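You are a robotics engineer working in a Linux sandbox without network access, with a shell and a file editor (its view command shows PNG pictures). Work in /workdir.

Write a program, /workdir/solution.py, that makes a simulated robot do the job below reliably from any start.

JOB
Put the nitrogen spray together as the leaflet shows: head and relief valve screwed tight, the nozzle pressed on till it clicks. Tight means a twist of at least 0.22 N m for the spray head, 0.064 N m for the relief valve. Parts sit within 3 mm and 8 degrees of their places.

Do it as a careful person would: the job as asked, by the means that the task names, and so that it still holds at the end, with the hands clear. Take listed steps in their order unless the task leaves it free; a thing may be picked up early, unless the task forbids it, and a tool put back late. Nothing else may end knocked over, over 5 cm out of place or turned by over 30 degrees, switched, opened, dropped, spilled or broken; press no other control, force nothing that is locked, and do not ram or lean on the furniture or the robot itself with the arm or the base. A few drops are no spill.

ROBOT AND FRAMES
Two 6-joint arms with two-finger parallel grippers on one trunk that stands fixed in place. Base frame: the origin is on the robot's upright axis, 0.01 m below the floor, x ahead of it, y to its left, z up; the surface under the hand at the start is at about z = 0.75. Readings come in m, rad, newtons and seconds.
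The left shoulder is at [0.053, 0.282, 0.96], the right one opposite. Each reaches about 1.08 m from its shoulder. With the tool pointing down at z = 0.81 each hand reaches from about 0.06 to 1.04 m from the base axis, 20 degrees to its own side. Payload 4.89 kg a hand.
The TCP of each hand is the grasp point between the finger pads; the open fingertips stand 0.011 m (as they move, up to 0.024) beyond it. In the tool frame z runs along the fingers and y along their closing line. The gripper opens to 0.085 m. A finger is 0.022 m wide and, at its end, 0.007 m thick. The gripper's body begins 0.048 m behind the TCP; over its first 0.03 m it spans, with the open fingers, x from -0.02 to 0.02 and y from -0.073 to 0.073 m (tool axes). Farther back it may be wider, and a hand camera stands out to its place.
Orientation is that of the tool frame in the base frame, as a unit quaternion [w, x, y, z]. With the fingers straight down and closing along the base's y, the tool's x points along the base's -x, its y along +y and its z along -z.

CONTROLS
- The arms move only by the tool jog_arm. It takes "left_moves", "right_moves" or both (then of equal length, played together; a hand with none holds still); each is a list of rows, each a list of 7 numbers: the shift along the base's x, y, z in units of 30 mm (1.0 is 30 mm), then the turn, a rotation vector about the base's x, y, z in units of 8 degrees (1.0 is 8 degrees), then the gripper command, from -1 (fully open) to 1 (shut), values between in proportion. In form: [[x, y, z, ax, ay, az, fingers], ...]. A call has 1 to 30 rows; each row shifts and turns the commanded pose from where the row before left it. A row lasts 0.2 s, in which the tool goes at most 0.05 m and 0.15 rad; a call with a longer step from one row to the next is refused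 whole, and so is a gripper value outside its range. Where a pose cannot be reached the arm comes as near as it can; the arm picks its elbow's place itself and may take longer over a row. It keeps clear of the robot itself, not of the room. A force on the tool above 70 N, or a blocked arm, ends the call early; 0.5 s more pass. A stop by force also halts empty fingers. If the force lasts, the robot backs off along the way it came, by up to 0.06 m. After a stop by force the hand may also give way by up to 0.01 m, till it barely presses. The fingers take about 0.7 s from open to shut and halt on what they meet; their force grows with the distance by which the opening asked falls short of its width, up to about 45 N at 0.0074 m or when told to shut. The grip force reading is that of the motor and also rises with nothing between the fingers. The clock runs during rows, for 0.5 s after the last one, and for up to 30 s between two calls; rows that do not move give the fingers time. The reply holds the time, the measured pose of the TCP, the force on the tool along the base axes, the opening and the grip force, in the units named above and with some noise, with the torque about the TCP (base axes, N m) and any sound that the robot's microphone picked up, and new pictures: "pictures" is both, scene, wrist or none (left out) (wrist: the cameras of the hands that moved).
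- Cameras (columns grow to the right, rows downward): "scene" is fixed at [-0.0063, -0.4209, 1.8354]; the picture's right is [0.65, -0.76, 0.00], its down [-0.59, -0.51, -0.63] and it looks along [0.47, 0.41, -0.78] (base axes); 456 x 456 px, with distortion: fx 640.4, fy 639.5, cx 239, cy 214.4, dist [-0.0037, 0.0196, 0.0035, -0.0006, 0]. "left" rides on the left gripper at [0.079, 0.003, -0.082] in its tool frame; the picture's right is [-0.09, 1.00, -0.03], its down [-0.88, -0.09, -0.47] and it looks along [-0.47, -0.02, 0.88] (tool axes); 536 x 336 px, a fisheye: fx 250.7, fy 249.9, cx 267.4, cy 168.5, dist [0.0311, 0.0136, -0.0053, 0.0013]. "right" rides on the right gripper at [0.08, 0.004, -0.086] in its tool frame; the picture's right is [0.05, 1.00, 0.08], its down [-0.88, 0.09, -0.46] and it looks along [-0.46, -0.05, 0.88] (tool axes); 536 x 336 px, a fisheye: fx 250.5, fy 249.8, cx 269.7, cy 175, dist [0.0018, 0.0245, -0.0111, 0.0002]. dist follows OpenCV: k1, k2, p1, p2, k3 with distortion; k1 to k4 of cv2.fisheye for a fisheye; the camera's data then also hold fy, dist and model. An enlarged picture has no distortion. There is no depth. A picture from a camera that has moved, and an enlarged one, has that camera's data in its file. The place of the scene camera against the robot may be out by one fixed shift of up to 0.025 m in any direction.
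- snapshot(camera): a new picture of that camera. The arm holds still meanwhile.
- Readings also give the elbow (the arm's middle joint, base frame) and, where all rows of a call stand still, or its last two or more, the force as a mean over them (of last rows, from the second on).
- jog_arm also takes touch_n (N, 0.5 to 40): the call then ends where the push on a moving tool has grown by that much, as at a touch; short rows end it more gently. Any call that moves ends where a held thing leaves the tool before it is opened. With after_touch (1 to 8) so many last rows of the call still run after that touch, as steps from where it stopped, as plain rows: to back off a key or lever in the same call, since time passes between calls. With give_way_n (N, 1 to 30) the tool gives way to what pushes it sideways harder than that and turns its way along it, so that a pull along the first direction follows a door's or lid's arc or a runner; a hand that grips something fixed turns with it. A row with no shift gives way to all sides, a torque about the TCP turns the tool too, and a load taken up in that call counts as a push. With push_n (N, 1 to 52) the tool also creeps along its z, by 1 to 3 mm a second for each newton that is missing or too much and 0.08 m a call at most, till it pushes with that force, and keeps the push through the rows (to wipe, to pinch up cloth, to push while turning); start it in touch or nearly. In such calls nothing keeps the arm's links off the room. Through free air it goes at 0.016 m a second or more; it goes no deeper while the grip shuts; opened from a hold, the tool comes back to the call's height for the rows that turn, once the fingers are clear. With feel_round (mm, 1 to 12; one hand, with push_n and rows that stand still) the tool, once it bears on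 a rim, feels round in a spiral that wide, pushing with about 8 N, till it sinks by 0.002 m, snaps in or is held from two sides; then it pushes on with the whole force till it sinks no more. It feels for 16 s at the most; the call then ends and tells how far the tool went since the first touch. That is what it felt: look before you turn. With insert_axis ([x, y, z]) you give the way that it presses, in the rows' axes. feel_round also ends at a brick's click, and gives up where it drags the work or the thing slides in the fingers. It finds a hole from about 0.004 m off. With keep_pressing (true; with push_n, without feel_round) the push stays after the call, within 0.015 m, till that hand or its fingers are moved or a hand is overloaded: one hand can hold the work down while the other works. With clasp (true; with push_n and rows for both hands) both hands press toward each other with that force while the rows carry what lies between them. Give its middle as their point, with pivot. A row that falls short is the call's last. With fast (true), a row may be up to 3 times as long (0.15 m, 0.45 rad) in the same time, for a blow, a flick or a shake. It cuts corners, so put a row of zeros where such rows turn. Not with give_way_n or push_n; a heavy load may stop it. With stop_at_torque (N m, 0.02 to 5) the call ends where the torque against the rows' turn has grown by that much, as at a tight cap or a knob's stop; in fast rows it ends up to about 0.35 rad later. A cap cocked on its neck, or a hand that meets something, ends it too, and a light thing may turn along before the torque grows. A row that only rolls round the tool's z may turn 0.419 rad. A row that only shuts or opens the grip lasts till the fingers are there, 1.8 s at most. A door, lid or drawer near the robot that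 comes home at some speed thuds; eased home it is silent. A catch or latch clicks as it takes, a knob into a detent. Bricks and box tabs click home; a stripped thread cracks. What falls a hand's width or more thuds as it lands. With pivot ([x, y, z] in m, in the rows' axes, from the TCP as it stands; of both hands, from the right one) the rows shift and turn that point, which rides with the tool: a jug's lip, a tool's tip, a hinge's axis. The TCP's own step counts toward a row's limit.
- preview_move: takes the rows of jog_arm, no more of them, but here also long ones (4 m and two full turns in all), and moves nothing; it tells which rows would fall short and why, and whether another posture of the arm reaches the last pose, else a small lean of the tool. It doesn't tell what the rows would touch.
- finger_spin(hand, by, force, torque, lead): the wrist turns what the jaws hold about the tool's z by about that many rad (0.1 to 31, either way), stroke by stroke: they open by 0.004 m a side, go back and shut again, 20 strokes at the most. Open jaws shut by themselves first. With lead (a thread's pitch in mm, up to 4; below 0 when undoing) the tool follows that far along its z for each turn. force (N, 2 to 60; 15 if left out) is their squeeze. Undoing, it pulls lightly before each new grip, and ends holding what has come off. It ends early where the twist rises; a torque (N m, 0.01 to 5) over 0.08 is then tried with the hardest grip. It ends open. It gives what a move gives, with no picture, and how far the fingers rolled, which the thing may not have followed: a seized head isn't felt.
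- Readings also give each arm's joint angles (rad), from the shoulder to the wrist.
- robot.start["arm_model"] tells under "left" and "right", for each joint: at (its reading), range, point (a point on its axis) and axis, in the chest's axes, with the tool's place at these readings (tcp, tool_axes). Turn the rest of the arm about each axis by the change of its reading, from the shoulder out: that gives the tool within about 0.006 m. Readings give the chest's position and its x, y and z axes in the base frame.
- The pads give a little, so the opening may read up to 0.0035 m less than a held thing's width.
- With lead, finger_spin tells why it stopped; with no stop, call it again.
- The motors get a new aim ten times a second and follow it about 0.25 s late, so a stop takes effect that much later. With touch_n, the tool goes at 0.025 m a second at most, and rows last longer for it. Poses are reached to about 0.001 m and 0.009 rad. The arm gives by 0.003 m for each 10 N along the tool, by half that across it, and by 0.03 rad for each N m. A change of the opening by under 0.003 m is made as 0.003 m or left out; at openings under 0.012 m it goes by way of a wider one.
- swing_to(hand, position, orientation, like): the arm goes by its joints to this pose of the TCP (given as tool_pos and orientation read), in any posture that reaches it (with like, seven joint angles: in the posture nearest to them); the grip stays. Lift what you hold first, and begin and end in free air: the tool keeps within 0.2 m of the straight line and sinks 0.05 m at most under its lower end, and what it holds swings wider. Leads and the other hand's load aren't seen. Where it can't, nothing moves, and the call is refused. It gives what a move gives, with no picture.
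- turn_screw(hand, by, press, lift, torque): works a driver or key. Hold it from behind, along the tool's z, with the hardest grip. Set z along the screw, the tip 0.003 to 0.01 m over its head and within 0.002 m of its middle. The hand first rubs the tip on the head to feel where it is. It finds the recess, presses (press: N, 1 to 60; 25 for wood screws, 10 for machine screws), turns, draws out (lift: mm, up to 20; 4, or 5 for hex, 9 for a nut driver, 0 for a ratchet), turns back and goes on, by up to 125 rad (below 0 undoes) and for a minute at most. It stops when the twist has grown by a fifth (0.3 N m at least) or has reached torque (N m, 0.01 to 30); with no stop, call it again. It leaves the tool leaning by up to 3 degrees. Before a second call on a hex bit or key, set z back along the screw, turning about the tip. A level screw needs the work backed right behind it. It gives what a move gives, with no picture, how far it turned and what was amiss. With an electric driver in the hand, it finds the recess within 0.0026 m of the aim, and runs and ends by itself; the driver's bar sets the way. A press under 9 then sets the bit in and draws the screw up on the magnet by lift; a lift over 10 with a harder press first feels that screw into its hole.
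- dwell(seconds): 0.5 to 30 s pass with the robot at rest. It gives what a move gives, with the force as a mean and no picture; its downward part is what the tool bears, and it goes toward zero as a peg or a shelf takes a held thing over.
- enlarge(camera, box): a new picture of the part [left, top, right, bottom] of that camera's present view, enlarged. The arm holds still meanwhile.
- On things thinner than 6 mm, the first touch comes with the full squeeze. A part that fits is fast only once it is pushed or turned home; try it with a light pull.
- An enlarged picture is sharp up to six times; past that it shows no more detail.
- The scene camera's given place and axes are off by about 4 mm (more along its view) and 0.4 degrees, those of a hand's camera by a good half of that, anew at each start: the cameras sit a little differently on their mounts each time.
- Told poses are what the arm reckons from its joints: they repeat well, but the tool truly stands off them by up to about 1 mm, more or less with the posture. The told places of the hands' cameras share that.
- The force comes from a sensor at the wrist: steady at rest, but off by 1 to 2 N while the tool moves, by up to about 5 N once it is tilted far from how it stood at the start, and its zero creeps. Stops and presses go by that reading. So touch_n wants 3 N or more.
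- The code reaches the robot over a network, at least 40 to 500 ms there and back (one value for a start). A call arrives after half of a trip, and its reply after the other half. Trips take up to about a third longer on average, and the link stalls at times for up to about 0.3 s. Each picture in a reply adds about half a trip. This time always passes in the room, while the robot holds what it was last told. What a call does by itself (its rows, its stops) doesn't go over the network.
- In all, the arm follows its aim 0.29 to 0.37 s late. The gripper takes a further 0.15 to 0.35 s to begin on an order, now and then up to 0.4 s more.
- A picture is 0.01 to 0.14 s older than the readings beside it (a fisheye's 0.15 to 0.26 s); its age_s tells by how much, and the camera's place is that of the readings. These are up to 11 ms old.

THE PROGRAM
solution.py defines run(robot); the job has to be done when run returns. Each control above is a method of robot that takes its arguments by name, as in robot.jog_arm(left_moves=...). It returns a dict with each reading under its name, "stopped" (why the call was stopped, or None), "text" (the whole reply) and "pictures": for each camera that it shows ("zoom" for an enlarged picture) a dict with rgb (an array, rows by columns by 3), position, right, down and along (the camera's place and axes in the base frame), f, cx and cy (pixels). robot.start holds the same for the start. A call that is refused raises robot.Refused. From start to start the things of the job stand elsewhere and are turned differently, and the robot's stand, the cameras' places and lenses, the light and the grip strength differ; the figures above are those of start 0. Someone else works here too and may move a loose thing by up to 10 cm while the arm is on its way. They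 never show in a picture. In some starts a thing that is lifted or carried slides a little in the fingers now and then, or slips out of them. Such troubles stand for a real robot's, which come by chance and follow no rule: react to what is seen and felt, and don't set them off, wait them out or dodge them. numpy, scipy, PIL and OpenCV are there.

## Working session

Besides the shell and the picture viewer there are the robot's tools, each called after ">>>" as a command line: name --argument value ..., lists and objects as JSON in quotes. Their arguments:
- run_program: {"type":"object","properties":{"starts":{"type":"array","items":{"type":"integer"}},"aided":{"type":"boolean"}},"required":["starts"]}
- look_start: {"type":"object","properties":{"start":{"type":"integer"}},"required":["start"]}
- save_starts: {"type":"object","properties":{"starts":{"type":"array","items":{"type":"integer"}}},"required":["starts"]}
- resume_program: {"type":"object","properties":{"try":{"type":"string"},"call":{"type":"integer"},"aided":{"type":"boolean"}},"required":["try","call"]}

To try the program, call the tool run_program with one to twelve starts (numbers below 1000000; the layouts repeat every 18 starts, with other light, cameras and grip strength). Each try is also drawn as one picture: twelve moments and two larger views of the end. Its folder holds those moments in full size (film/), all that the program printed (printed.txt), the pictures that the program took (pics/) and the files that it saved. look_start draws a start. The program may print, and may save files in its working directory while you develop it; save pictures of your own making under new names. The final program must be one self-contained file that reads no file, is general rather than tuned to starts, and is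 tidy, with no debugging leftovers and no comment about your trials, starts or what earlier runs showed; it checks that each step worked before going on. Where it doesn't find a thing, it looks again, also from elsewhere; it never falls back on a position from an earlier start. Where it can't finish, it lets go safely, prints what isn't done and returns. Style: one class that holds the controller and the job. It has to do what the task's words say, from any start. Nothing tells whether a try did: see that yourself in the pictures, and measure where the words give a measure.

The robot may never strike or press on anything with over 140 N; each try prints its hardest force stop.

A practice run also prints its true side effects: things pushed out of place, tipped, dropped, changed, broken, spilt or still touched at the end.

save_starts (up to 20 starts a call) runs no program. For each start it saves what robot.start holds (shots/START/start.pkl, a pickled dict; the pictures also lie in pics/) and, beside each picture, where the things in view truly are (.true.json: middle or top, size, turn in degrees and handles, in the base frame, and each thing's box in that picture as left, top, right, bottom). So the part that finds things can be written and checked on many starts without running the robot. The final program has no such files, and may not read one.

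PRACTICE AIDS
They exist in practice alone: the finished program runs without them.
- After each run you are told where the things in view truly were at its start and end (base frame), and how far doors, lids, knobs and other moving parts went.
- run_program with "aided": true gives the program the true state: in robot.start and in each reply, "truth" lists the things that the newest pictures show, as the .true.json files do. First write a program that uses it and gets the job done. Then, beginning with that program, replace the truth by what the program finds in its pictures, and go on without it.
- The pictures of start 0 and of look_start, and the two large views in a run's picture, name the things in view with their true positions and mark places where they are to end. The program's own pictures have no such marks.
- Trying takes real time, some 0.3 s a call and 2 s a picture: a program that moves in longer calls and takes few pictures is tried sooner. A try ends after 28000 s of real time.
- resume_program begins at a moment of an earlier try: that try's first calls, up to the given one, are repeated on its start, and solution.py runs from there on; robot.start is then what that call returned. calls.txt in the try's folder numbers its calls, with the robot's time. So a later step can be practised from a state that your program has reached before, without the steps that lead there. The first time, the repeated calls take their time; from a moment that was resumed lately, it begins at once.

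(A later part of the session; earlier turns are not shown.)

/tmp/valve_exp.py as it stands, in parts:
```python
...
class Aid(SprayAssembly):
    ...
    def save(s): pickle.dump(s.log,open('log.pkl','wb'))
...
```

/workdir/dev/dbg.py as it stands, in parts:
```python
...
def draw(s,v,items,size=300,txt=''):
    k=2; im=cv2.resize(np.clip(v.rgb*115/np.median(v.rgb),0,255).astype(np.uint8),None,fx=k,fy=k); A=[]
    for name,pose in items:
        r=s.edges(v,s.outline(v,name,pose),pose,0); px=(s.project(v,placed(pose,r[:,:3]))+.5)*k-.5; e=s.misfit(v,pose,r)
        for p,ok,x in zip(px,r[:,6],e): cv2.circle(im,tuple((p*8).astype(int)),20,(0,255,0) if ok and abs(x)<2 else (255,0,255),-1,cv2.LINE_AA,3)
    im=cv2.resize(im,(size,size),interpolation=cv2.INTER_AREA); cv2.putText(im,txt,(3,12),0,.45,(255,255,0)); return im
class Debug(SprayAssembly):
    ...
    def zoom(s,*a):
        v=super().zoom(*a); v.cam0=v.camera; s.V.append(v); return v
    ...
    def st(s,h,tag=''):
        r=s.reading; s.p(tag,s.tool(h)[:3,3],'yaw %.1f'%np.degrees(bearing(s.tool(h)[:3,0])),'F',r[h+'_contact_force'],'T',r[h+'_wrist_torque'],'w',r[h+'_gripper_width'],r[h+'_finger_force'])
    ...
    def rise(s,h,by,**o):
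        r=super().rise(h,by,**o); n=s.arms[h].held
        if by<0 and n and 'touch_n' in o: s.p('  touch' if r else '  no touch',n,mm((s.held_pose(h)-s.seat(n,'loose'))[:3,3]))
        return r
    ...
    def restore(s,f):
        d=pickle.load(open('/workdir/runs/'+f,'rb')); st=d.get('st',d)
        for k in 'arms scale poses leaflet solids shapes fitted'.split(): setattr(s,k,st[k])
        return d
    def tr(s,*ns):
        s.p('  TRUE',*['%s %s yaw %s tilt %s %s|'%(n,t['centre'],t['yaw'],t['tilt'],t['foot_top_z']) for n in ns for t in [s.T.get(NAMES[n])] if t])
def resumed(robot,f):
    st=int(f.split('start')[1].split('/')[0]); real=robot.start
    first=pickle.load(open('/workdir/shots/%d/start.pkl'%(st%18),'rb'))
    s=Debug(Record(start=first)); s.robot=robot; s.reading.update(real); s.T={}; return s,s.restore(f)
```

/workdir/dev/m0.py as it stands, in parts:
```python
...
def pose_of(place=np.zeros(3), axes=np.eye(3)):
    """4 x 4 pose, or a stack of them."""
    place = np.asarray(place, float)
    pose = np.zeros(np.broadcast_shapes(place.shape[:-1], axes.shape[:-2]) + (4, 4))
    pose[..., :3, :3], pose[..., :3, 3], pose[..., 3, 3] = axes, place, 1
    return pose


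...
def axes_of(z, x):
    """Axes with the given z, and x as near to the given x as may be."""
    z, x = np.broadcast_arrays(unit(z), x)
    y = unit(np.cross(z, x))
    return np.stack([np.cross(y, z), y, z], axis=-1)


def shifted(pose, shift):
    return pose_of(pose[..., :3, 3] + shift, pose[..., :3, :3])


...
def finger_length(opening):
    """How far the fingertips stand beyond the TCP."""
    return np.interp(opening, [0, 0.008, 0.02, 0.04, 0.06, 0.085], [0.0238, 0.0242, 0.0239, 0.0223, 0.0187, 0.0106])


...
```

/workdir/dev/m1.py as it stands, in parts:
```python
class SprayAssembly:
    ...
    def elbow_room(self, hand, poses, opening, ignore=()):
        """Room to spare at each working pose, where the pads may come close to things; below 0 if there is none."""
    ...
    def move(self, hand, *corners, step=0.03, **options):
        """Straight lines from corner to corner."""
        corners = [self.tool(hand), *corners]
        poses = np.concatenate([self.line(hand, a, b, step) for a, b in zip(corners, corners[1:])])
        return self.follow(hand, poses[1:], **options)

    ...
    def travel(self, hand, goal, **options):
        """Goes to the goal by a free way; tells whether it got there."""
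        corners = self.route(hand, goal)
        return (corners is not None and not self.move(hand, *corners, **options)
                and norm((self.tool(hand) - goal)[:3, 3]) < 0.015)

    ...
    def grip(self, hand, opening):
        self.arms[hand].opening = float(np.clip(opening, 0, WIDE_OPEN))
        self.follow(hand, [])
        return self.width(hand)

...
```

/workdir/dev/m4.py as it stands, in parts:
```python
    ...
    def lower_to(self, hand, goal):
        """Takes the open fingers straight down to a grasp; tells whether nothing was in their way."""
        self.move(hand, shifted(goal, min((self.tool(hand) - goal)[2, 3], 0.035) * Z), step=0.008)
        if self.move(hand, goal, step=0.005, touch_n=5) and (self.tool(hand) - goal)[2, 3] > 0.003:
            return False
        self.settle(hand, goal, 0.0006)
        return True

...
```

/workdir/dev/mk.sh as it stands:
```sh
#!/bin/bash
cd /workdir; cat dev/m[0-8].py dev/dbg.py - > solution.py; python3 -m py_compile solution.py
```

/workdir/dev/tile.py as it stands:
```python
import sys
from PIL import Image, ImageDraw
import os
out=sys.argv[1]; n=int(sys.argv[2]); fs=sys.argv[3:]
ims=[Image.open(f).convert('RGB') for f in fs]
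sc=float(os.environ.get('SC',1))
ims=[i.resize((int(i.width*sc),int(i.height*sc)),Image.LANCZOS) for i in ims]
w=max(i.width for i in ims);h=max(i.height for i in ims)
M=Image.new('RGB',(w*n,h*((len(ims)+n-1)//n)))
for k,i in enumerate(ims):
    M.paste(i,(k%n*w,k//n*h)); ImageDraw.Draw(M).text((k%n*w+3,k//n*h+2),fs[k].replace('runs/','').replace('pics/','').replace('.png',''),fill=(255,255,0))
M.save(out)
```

>>> run_program --starts '[0,2]' --aided true

```text
start 0: the program ran to its end; ended at 282 s after 138 calls; force stops 0; side effects: none; picture: runs/024_start0/film.png
truly, at the start (base frame, m): sealing ring middle [0.613, 0.172, 0.768], turned -94.0 degrees; dip tube middle [0.736, 0.024, 0.765], turned -65.0 degrees; spray head middle [0.711, -0.143, 0.785], turned 67.0 degrees; relief valve middle [0.562, -0.084, 0.766], turned -128.0 degrees; spray nozzle middle [0.539, -0.177, 0.762], turned -11.0 degrees; spray canister middle [0.61, 0.028, 0.818], turned -95.0 degrees; nitrogen spray board middle [0.649, 0.025, 0.804], turned -95.0 degrees
truly, at the end (base frame, m): sealing ring middle [0.614, 0.175, 0.768], turned -95.0 degrees; dip tube middle [0.734, 0.02, 0.765], turned -67.0 degrees; spray head middle [0.702, -0.145, 0.785], turned 66.0 degrees; relief valve middle [0.554, -0.081, 0.766], turned 152.0 degrees; spray nozzle middle [0.529, -0.174, 0.762], turned -13.0 degrees; red plug middle [0.535, -0.591, 0.756], turned 163.0 degrees; red plug middle [0.491, -0.588, 0.756], turned 154.0 degrees; blue lead middle [0.59, -0.515, 0.753]; blue plug middle [0.555, -0.633, 0.756], turned 8.0 degrees; red lead middle [0.518, -0.483, 0.753]; yellow plug middle [0.554, 0.649, 0.756], turned 34.0 degrees; yellow lead middle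 [0.64, 0.584, 0.756]; blue plug middle [0.674, -0.594, 0.756], turned 82.0 degrees; black lead middle [0.679, 0.562, 0.753]; yellow plug middle [0.592, 0.701, 0.756], turned 30.0 degrees; black plug middle [0.652, 0.672, 0.756], turned 179.0 degrees
  18   32s overview 6 01_overview
  30   63s cal right [0.6104 0.0279 0.8786 0.9875] [0.4 -0.1 1.6] [-2.0 1.4 -3.7]
  42  104s cal left [0.6099 0.0284 0.8777 0.9893] [-0.1 0.4 0.7] [-0.8 -1.6 -0.6]
  49  123s 02_inspect_head True m 0.82 alt 0.64 at [ 0.716 -0.145  0.759] ax [-0.01  0.    1.  ] err [0.5 -0.4 1.7] tilt 0
  55  136s 03_inspect_nozzle True m 0.77 alt 0.00 at [ 0.529 -0.151  0.765] ax [-0.18 -0.98 -0.01] err [0.2 0.6 -0.2] tilt 90
  61  147s 04_inspect_valve True m 0.84 alt 0.59 at [ 0.569 -0.076  0.768] ax [-0.61 -0.79 -0.03] err [0.2 -0.1 1.3] tilt 92
  68  166s 05_inspect_tube True m 0.92 alt 0.61 at [0.787 0.047 0.755] ax [-0.89 -0.41  0.18] err [-0.1 -0.4 -0.0] tilt 80
  74  178s 06_inspect_ring True m 0.97 alt 0.00 at [0.613 0.172 0.766] ax [-0.01 -0.    1.  ] err [0.4 0.2 0.0] tilt 0
  84  194s 07_pick_ring False left tilt 90 cam -0.0 open 74 m 0.94 moved [-0.1 0.4 0.0] w 0.0745 0.0
  90  204s 08_inspect_ring True m 0.94 alt 0.00 at [0.613 0.174 0.766] ax [-0.01  0.    1.  ] err [-0.0 0.8 0.2] tilt 0
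  97  215s STOP stopped in row 4 (left hand): the held thing left the tool; the commanded pose is now the measured one
  99  218s 09_pick_ring False left tilt 90 cam -0.0 open 74 m 0.99 moved [-0.1 0.0 0.0] w 0.0745 0.1
 105  228s 10_inspect_ring True m 0.90 alt 0.00 at [0.614 0.174 0.766] ax [-0.    0.01  1.  ] err [0.1 0.4 0.3] tilt 0
 115  244s 11_pick_ring False left tilt 90 cam -0.0 open 74 m 0.97 moved [-0.4 0.0 0.0] w 0.0749 0.0
 121  253s 12_inspect_ring True m 0.91 alt 0.00 at [0.615 0.175 0.766] ax [-0.01  0.01  1.  ] err [0.6 0.4 -0.0] tilt 0
 131  268s 13_pick_ring False left tilt 90 cam -0.0 open 74 m 0.96 moved [-0.1 -0.1 0.0] w 0.0749 0.0
 137  278s 14_inspect_ring True m 0.97 alt 0.00 at [0.614 0.176 0.765] ax [0.   0.01 1.  ] err [0.1 0.6 -0.1] tilt 0
Traceback (most recent call last):
  File "solution.py", line 1406, in run
    s.mount(n)
    ~~~~~~~^^^
  File "solution.py", line 1379, in mount
    super().mount(n); s.p('MOUNTED',n,mm((s.poses[n]-s.seat(n,'loose'))[:3,3]),'cpu %.0f'%time.process_time()); pickle.dump(s.state(),open('state_%d.pkl'%s.n,'wb'))
    ~~~~~~~~~~~~~^^^
  File "solution.py", line 1236, in mount
    raise RuntimeError(f"the {name} could not be set on its seat")
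RuntimeError: the ring could not be set on its seat

start 2: the program ran to its end; ended at 794 s after 351 calls; force stops 0; side effects: none; picture: runs/024_start2/film.png
truly, at the start (base frame, m): sealing ring middle [0.76, -0.053, 0.764], turned 87.0 degrees; dip tube middle [0.591, -0.068, 0.759], turned 57.0 degrees; spray head middle [0.632, 0.172, 0.78], turned 5.0 degrees; relief valve middle [0.783, 0.358, 0.755], turned -14.0 degrees; spray nozzle middle [0.844, 0.189, 0.751], turned -120.0 degrees; nitrogen spray leaflet middle [0.448, 0.04, 0.87], turned 87.0 degrees; spray canister middle [0.74, 0.083, 0.811], turned 92.0 degrees
truly, at the end (base frame, m): sealing ring middle [0.74, 0.082, 0.855], turned 97.0 degrees; dip tube middle [0.74, 0.082, 0.83], turned 179.0 degrees; spray head middle [0.74, 0.086, 0.883], turned 8.0 degrees; relief valve middle [0.796, 0.333, 0.755], turned -101.0 degrees; spray nozzle middle [0.844, 0.189, 0.751], turned -120.0 degrees; blue lead middle [0.588, 0.58, 0.75]; blue plug middle [0.601, 0.684, 0.753], turned 132.0 degrees; blue plug middle [0.692, 0.644, 0.753], turned 142.0 degrees; black lead middle [0.704, -0.476, 0.75]; black plug middle [0.745, -0.58, 0.753], turned 8.0 degrees; red lead middle [0.767, 0.602, 0.75]; black plug middle [0.783, -0.541, 0.753], turned 7.0 degrees; red plug middle [0.74, 0.707, 0.753], turned -35.0 degrees; yellow lead middle [0.787, -0.467, 0.75]
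7, 0.22, 0.02] w 0.0504
 271  644s    27_track [0.63, 0.71] [0.2 -0.5] -0.5deg (90.0, 0)
 275  654s STOP stopped in row 22 (left hand): the torque grew by the amount asked; the commanded pose is now the measured one
 275  654s   twist True 83 of 180 z 169.3 [-0.2 0.4 -0.5] F [-1.0, -0.1, 1.2] T [-0.07, 0.13, -0.08] w 0.0504
 279  663s    28_track [0.64, 0.7] [0.5 -1.0] 0.1deg (92.0, 0)
 285  673s STOP stopped in row 7 (left hand): the torque grew by the amount asked; the commanded pose is now the measured one
 285  673s   twist True 0 of 12 z 168.1 [1.0 -0.3 -0.1] F [-2.6, 0.3, 2.9] T [-0.06, 0.17, -0.05] w 0.0504
 289  679s SCREWED True
 295  688s 29_inspect_head True m 0.80 alt 0.00 at [0.74  0.081 0.858] ax [0.   0.01 1.  ] err [-0.3 0.3 1.1] tilt 0
 295  688s home? [0.4 -0.0 1.2]
 295  688s   TRUE canister [0.74, 0.081, 0.811] yaw 91.0 tilt 0 [0.754, 0.867]| head [0.74, 0.086, 0.883] yaw 8.0 tilt 0 [0.857, 0.909]| head [0.74, 0.086, 0.883] yaw 8.0 tilt 0 [0.857, 0.909]|
 302  705s STOP stopped in row 8 (left hand): the held thing left the tool; the commanded pose is now the measured one
 304  708s 30_pick_valve False left tilt 35 cam -0.8 open 37 m 0.63 moved [-0.6 -0.1 0.0] w 0.0367 0.1
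 310  718s 31_inspect_valve True m 0.86 alt 0.54 at [0.805 0.331 0.755] ax [-0.97  0.25  0.05] err [-0.7 0.6 0.2] tilt 88
 318  735s 32_pick_valve False left tilt 35 cam -0.8 open 37 m 0.80 moved [0.0 -0.0 0.0] w 0.0367 0.0
 324  744s 33_inspect_valve True m 0.85 alt 0.00 at [0.806 0.331 0.755] ax [-0.97  0.25  0.01] err [-0.4 0.4 0.4] tilt 88
 331  755s 34_pick_valve False left tilt 35 cam -0.8 open 37 m 0.67 moved [-0.2 0.2 0.0] w 0.0367 0.1
 337  766s 35_inspect_valve True m 0.77 alt 0.00 at [0.805 0.331 0.754] ax [-0.97  0.24  0.05] err [-0.7 0.3 -0.3] tilt 88
 344  781s 36_pick_valve False left tilt 35 cam -0.8 open 37 m 0.80 moved [0.1 0.1 0.0] w 0.0367 0.1
 350  790s 37_inspect_valve True m 0.81 alt 0.00 at [0.806 0.331 0.755] ax [-0.97  0.24  0.01] err [-0.3 0.3 0.1] tilt 88
Traceback (most recent call last):
  File "solution.py", line 1406, in run
    s.mount(n)
    ~~~~~~~^^^
  File "solution.py", line 1379, in mount
    super().mount(n); s.p('MOUNTED',n,mm((s.poses[n]-s.seat(n,'loose'))[:3,3]),'cpu %.0f'%time.process_time()); pickle.dump(s.state(),open('state_%d.pkl'%s.n,'wb'))
    ~~~~~~~~~~~~~^^^
  File "solution.py", line 1236, in mount
    raise RuntimeError(f"the {name} could not be set on its seat")
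RuntimeError: the valve could not be set on its seat
```

```bash
cd /workdir && sed -n 9,42p runs/024_start2/printed.txt | cut -c1-200; python3 dev/tile.py view/a.png 2 runs/024_start0/*pick*.jpg runs/024_start2/07_pick*.jpg runs/024_start2/08*.jpg
```

```text
  83  202s 07_pick_ring True right tilt 90 cam -0.0 open 71 m 0.99 moved [-0.1 -0.0 0.0] w 0.0483 0.1
  88  214s 08_aim_ring ring can [0.61, 1.0, 1.0] [0.2 0.0] part [0.0, 0.06] [0.0 0.1 -0.2] 0.0deg
  91  229s   touch ring [-96.6 -24.2 -93.5]
  93  232s put down ring [0.6435 0.0591 0.7585]
 100  253s 09_inspect_ring False m 0.00 alt 0.00 at [0.644 0.059 0.759] ax [ 0. -0.  1.] err [-116.5 112.1 -3.1] tilt 0
 114  283s overview 6 10_overview
 120  297s 11_inspect_ring True m 0.98 alt 0.00 at [ 0.76  -0.053  0.762] ax [-0.  0.  1.] err [-0.3 -0.2 0.2] tilt 0
 128  310s 12_pick_ring True right tilt 90 cam -0.0 open 71 m 0.99 moved [0.1 -0.0 0.0] w 0.0483 0.2
 133  322s 13_aim_ring None can [0.45, 0.73, 0.46] [-0.0 0.4] part [0.72] [-0.2 0.2 -0.4] 0.7deg
 142  336s   touch ring [-0.1 0.5 5.0]
 151  355s 14_inspect_ring True m 0.87 alt 0.00 at [0.74  0.084 0.852] ax [ 0.02 -0.01  1.  ] err [0.0 -0.2 -0.7] tilt 0
 151  355s MOUNTED ring [0.2 0.7 -0.1] cpu 12
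 159  375s 15_pick_tube True right tilt 0 cam -1.0 open 25 m 0.96 moved [-0.7 0.6 0.0] w 0.0053 36.7
 160  382s STOP stopped in row 25 (right hand): the held thing left the tool; the commanded pose is now the measured one
 162  385s put down tube [0.6689 0.1289 0.8147]
 169  403s 16_inspect_tube True m 0.87 alt 0.71 at [0.646 0.083 0.756] ax [0.49 0.86 0.13] err [-0.0 -0.1 0.3] tilt 83
 176  420s 17_pick_tube True left tilt 48 cam -0.7 open 32 m 0.92 moved [0.1 -0.1 0.0] w 0.012 38.7
 181  433s 18_aim_tube None can [0.82, 0.88, 0.83] [-0.3 0.2] part [0.83] [-0.1 -0.4 -0.4] 0.5deg
 190  449s   touch tube [0.3 -0.3 3.2]
 195  456s 19_aim_tube None can [0.82, 0.86, 0.83] [0.1 0.1] part [0.9] [1.8 -0.1 1.7] 0.1deg
 204  473s   touch tube [-0.7 -0.4 0.6]
 213  492s 20_inspect_tube True m 0.70 alt 0.00 at [0.738 0.084 0.776] ax [0.02 0.   1.  ] err [-1.2 -0.2 0.3] tilt 0
 213  492s MOUNTED tube [-1.8 0.2 0.7] cpu 15
 221  508s 21_pick_head True left tilt 90 cam -0.0 open 72 m 0.69 moved [-0.2 -0.3 0.0] w 0.0504 38.3
 226  518s 22_aim_head None can [0.64, 0.78, 0.56] [-0.2 -0.4] part [0.74] [0.4 0.0 -0.7] 0.5deg
 230  526s   touch head [0.1 0.3 1.1]
 239  545s 23_inspect_head True m 0.75 alt 0.00 at [0.74  0.083 0.863] ax [ 0. -0.  1.] err [0.0 -0.3 1.2] tilt 0
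 239  545s MOUNTED head [0.1 0.3 1.3] cpu 16
 242  553s    24_track [0.64, 0.7] [-0.3 0.1] 0.2deg (92.0, 0)
 249  580s   twist False 270 of 270 z 173.6 [0.3 0.2 -2.4] F [-2.3, 0.6, 15.7] T [0.22, 0.32, 0.04] w 0.0504
 253  589s    25_track [0.67, 0.75] [-0.2 0.2] -0.6deg (92.0, 0)
 258  606s   twist False 180 of 180 z 170.5 [1.6 -0.2 -1.2] F [2.0, -1.6, 14.3] T [0.0, 0.21, 0.01] w 0.0504
 262  616s    26_track [0.7, 0.71] [0.0 -1.0] 0.6deg (90.0, 0)
 267  635s   twist False 180 of 180 z 169.0 [1.6 -0.6 -1.2] F [-0.1, 0.2, 15.4] T [-0.37, 0.22, 0.02] w 0.0504
```

View /workdir/view/a.png

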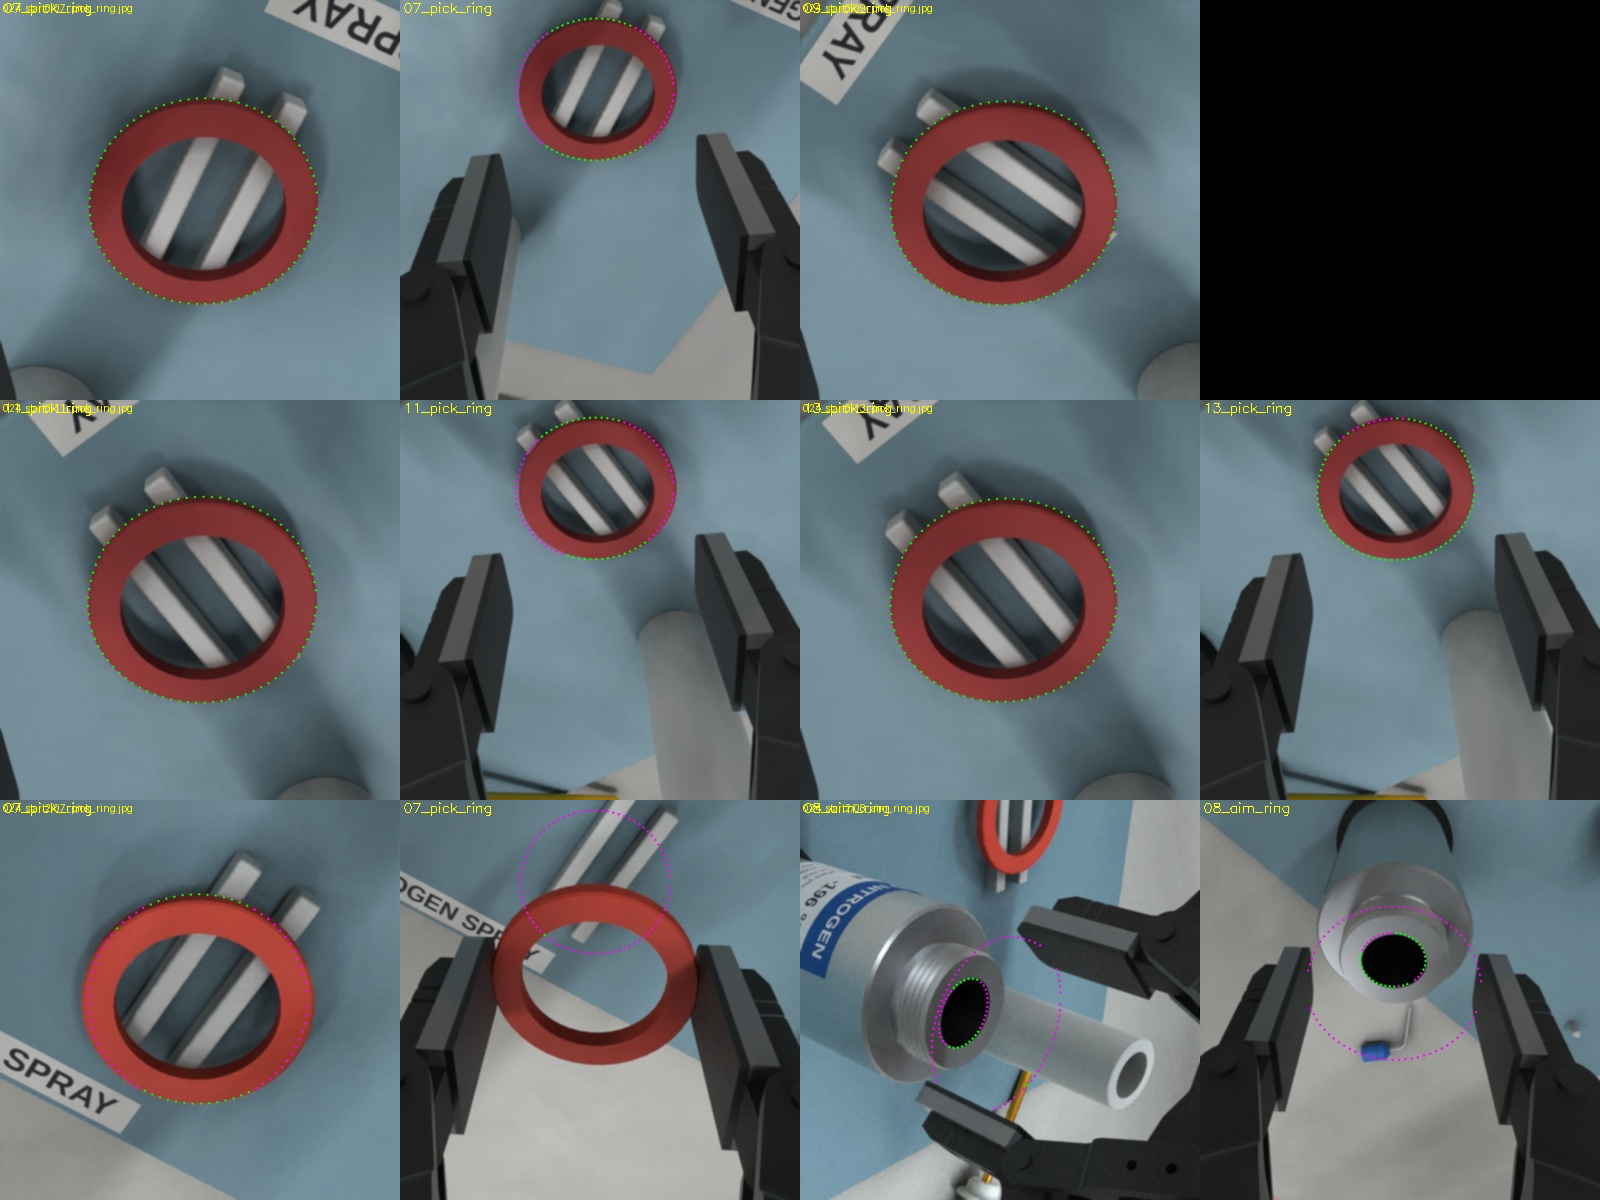

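```bash
cd /workdir; sed -n 74,86p runs/024_start0/calls.txt | tr '\n' ';'; dev/mk.sh <<'E'

def run(robot):
    s,d=resumed(robot,'024_start0/07_pick_ring.pkl'); h='left'; R=s.poses['ring']; B=s.poses['board']
    ax=max((axes_of(-Z,k*B[:3,1]) for k in (1,-1)),key=lambda a:s.elbow_room(h,pose_of(R[:3,3]+.02*Z,a)[None],.07)[0])
    s.grip(h,.074); s.travel(h,pose_of(R[:3,3]+.06*Z,ax))
    for front,w,aside,op in ((-3.5,.051,0,.07),(-5.5,.051,0,.07),(-5.5,.048,0,.07),(0,.004,.0233,.022),(0,0,.0233,.022),(-2,.004,.0233,.022),(-2,0,.0233,.022),(1,0,.0233,.022)):
        g=pose_of(R[:3,3]+(front/1000+finger_length(w))*Z+aside*ax[:,1],ax)
        s.move(h,shifted(g,.025*Z),step=.008); s.grip(h,op); s.lower_to(h,g); s.grip(h,w); s.st(h,'grip %s %s'%(front,w))
        s.rise(h,.04,rest=10); s.zoom(h,R[:3,3]+.04*Z,.1); s.tr('ring'); s.move(h,shifted(g,.001*Z),step=.005); s.grip(h,op); s.rise(h,.025)
E
```

```text
74 177.8 s enlarge;75 179.7 s jog_arm;76 183.1 s jog_arm;77 183.2 s enlarge;78 184.7 s jog_arm;79 187.1 s jog_arm;80 188.5 s jog_arm;81 191.1 s jog_arm;82 191.2 s enlarge;83 192.6 s jog_arm;84 194.4 s jog_arm;85 196.6 s jog_arm;86 196.7 s enlarge;
```

>>> resume_program --try "022_start0" --call 77 --aided true

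```text
start 0: the program ran to its end; ended at 337 s after 96 calls; force stops 0; side effects: none; picture: runs/025_start0/film.png
truly, at the start (base frame, m): sealing ring middle [0.613, 0.172, 0.768], turned -94.0 degrees; dip tube middle [0.736, 0.024, 0.765], turned -65.0 degrees; spray head middle [0.711, -0.143, 0.785], turned 67.0 degrees; relief valve middle [0.562, -0.084, 0.766], turned -128.0 degrees; spray nozzle middle [0.539, -0.177, 0.762], turned -11.0 degrees; spray canister middle [0.61, 0.028, 0.818], turned -95.0 degrees; nitrogen spray board middle [0.649, 0.025, 0.804], turned -95.0 degrees
truly, at the end (base frame, m): sealing ring middle [0.613, 0.174, 0.768], turned -99.0 degrees; dip tube middle [0.737, 0.022, 0.765], turned -66.0 degrees; spray head middle [0.711, -0.143, 0.785], turned 67.0 degrees; relief valve middle [0.561, -0.083, 0.766], turned 153.0 degrees; spray nozzle middle [0.539, -0.177, 0.762], turned -11.0 degrees; spray canister middle [0.61, 0.028, 0.818], turned -95.0 degrees; nitrogen spray board middle [0.65, 0.025, 0.804], turned -95.0 degrees; nitrogen spray leaflet middle [0.908, 0.057, 0.876], turned -97.0 degrees; red plug middle [0.535, -0.591, 0.756], turned 163.0 degrees; red plug middle [0.491, -0.588, 0.756], turned 154.0 degrees; blue lead middle [0.59, -0.515, 0.753]; blue plug middle [0.555, -0.633, 0.756], turned 8.0 degrees; red lead middle [0.518, -0.483, 0.753]; black lead middle [0.679, 0.562, 0.753]; blue plug middle [0.674, -0.594, 0.756], turned 82.0 degrees; yellow lead middle [0.64, 0.584, 0.756]
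   9  196s grip -3.5 0.051 [0.6135 0.1725 0.7824] yaw 175.5 F [-0.5, 0.5, -0.8] T [-0.06, -0.07, 0.0] w 0.0515 0.7
  11  200s   TRUE ring [0.614, 0.173, 0.768] yaw -94.0 tilt 0 [0.765, 0.77]|
  19  213s grip -5.5 0.051 [0.6134 0.172  0.7798] yaw 175.6 F [-0.4, 0.2, 0.2] T [-0.03, -0.05, 0.01] w 0.0515 0.4
  21  216s   TRUE ring [0.614, 0.172, 0.768] yaw -94.0 tilt 0 [0.765, 0.77]|
  30  231s grip -5.5 0.048 [0.6132 0.1718 0.7811] yaw 175.5 F [-0.7, 0.1, 0.7] T [-0.02, -0.09, -0.01] w 0.0488 0.5
  32  235s   TRUE ring [0.613, 0.173, 0.768] yaw -94.0 tilt 0 [0.765, 0.77]|
  43  253s grip 0 0.004 [0.615  0.1954 0.7897] yaw 175.5 F [0.8, 0.1, 0.5] T [-0.04, 0.13, -0.01] w 0.0101 29.5
  45  256s   TRUE ring [0.613, 0.173, 0.808] yaw -93.0 tilt 1 [0.805, 0.811]|
  53  269s grip 0 0 [0.6154 0.1957 0.7898] yaw 175.5 F [-1.3, 1.5, 0.7] T [-0.21, -0.06, 0.0] w 0.0101 44.9
  55  272s   TRUE ring [0.614, 0.174, 0.808] yaw -95.0 tilt 1 [0.805, 0.811]|
  69  292s grip -2 0.004 [0.6152 0.1914 0.7897] yaw 175.2 F [-2.2, -12.1, 23.1] T [-0.45, -0.02, 0.03] w 0.0101 29.6
  71  296s   TRUE ring [0.611, 0.174, 0.796] yaw -95.0 tilt 0 [0.794, 0.799]|
  81  311s grip -2 0 [0.6155 0.1955 0.7899] yaw 175.6 F [-0.8, 0.3, 1.0] T [-0.01, -0.08, 0.01] w 0.0101 44.7
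  83  314s   TRUE ring [0.614, 0.173, 0.808] yaw -95.0 tilt 0 [0.805, 0.81]|
  91  328s grip 1 0 [0.6158 0.1952 0.7904] yaw 175.8 F [-0.5, 0.0, 0.5] T [0.0, -0.06, 0.0] w 0.0101 45.2
  93  331s   TRUE ring [0.614, 0.173, 0.808] yaw -96.0 tilt 0 [0.805, 0.81]|
```

```bash
cd /workdir && sed -n 296,320p runs/024_start2/calls.txt | tr '\n' ';'; python3 - <<'E'
from PIL import Image
import glob
M=Image.new('RGB',(1600,800))
for r,(a,b) in enumerate((('30','31'),('32','33'))):
    M.paste(Image.open(glob.glob(f'runs/024_start2/{a}_*.jpg')[0]),(0,400*r)); M.paste(Image.open(glob.glob(f'runs/024_start2/{b}_*.jpg')[0]),(400,400*r))
M.save('view/a.png')
E
```

```text
296 690.5 s jog_arm;297 697.2 s jog_arm;298 697.3 s enlarge;299 699.0 s jog_arm;300 701.4 s jog_arm;301 703.0 s jog_arm;302 704.9 s jog_arm;303 706.3 s jog_arm;304 708.1 s jog_arm;305 710.7 s jog_arm;306 710.9 s enlarge;307 714.4 s jog_arm;308 714.6 s enlarge;309 717.7 s jog_arm;310 717.8 s enlarge;311 719.4 s jog_arm;312 723.5 s jog_arm;313 727.7 s jog_arm;314 727.9 s enlarge;315 729.4 s jog_arm;316 731.9 s jog_arm;317 732.9 s jog_arm;318 734.7 s jog_arm;319 737.3 s jog_arm;320 737.4 s enlarge;
```

View /workdir/view/a.png

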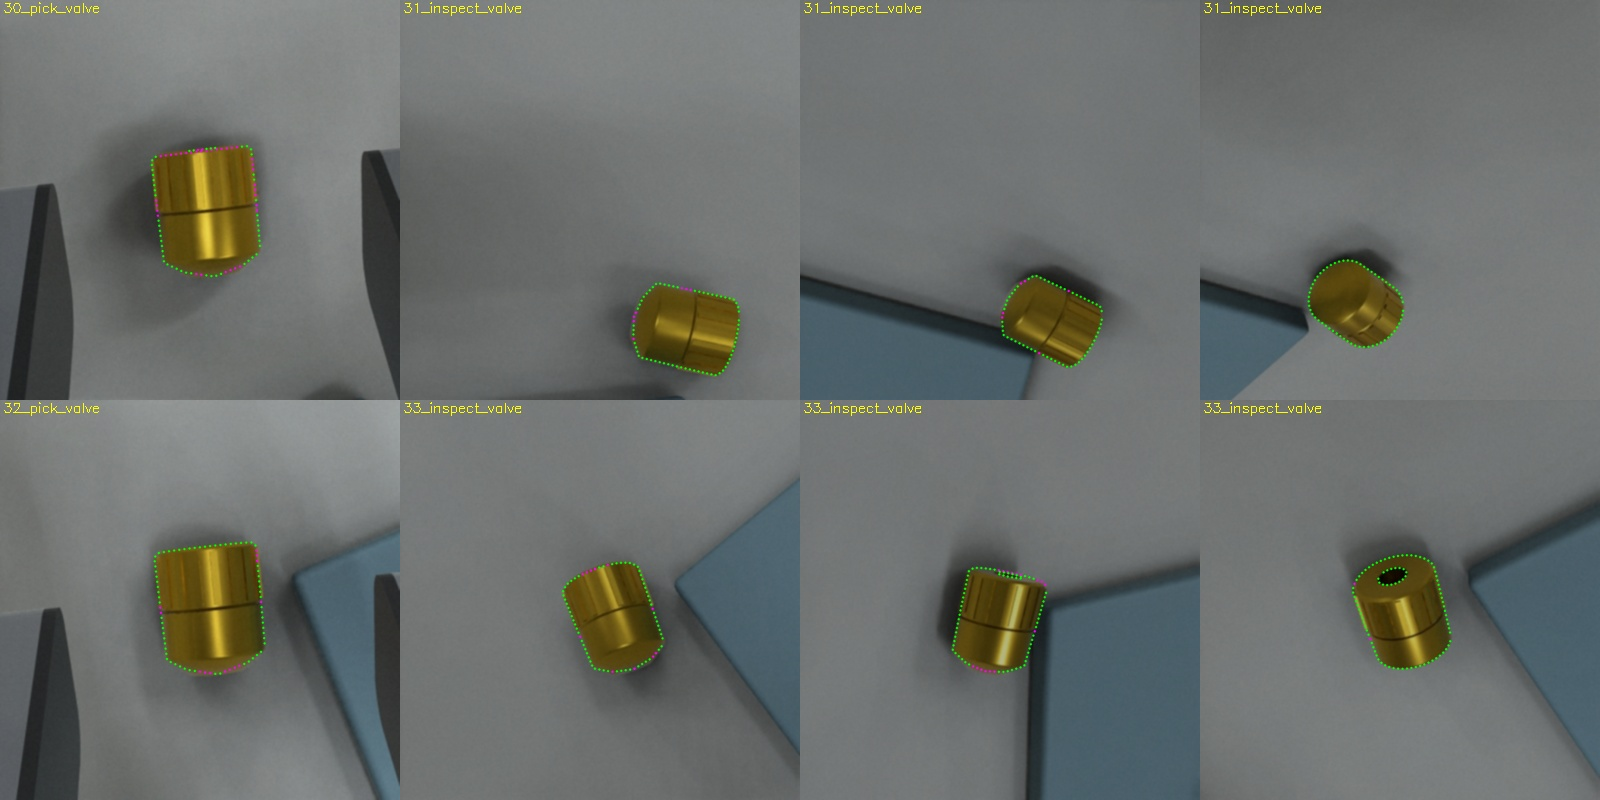

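```bash
cd /workdir && cat > dev/off.py <<'E'

import glob,sys
def load(pat):
    f=glob.glob('/workdir/runs/'+pat+'*.pkl')[0][14:]; st=int(f.split('start')[1].split('/')[0])
    s=Debug(Record(start=pickle.load(open('/workdir/shots/%d/start.pkl'%(st%18),'rb')))); d=s.restore(f); S=d.get('st',d); s.reading.update(S['reading']); s.T=S['T']
    V=[Record(**{**v,'rgb':np.float32(cv2.imdecode(v['rgb'],1))}) for v in d.get('views',[])]
    return s,V,d
def tile(ims,n,f='a'):
    ims=list(ims)
    while len(ims)%n: ims.append(ims[0]*0)
    cv2.imwrite(f'/workdir/view/{f}.png',np.vstack([np.hstack(ims[i:i+n]) for i in range(0,len(ims),n)])[...,::-1])
E
cat > dev/o.sh <<'E'
#!/bin/bash
cd /workdir; cat dev/m[0-8].py dev/dbg.py dev/off.py - > /tmp/t.py; mkdir -p /tmp/off; cd /tmp/off; python3 /tmp/t.py
E
dev/o.sh <<'E'
s,V,d=load('024_start2/33'); _,W,_=load('024_start2/01'); 
print(s.poses['board'],s.T['nitrogen spray board'] if 'nitrogen spray board' in s.T else s.T.keys(), s.scale)
tile([draw(s,v,[('board',s.poses['board'])],500) for v in V+W],3)
E
```

```text
[[-0.0415 -0.9991  0.      0.7029]
 [ 0.9991 -0.0415  0.      0.0815]
 [ 0.      0.      1.      0.754 ]
 [ 0.      0.      0.      1.    ]] {'name': 'nitrogen spray board', 'centre': [0.703, 0.082, 0.798], 'size': [0.467, 0.205, 0.103], 'yaw': 92.0, 'tilt': 0, 'foot_top_z': [0.747, 0.849]} 0.934322070197526
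```

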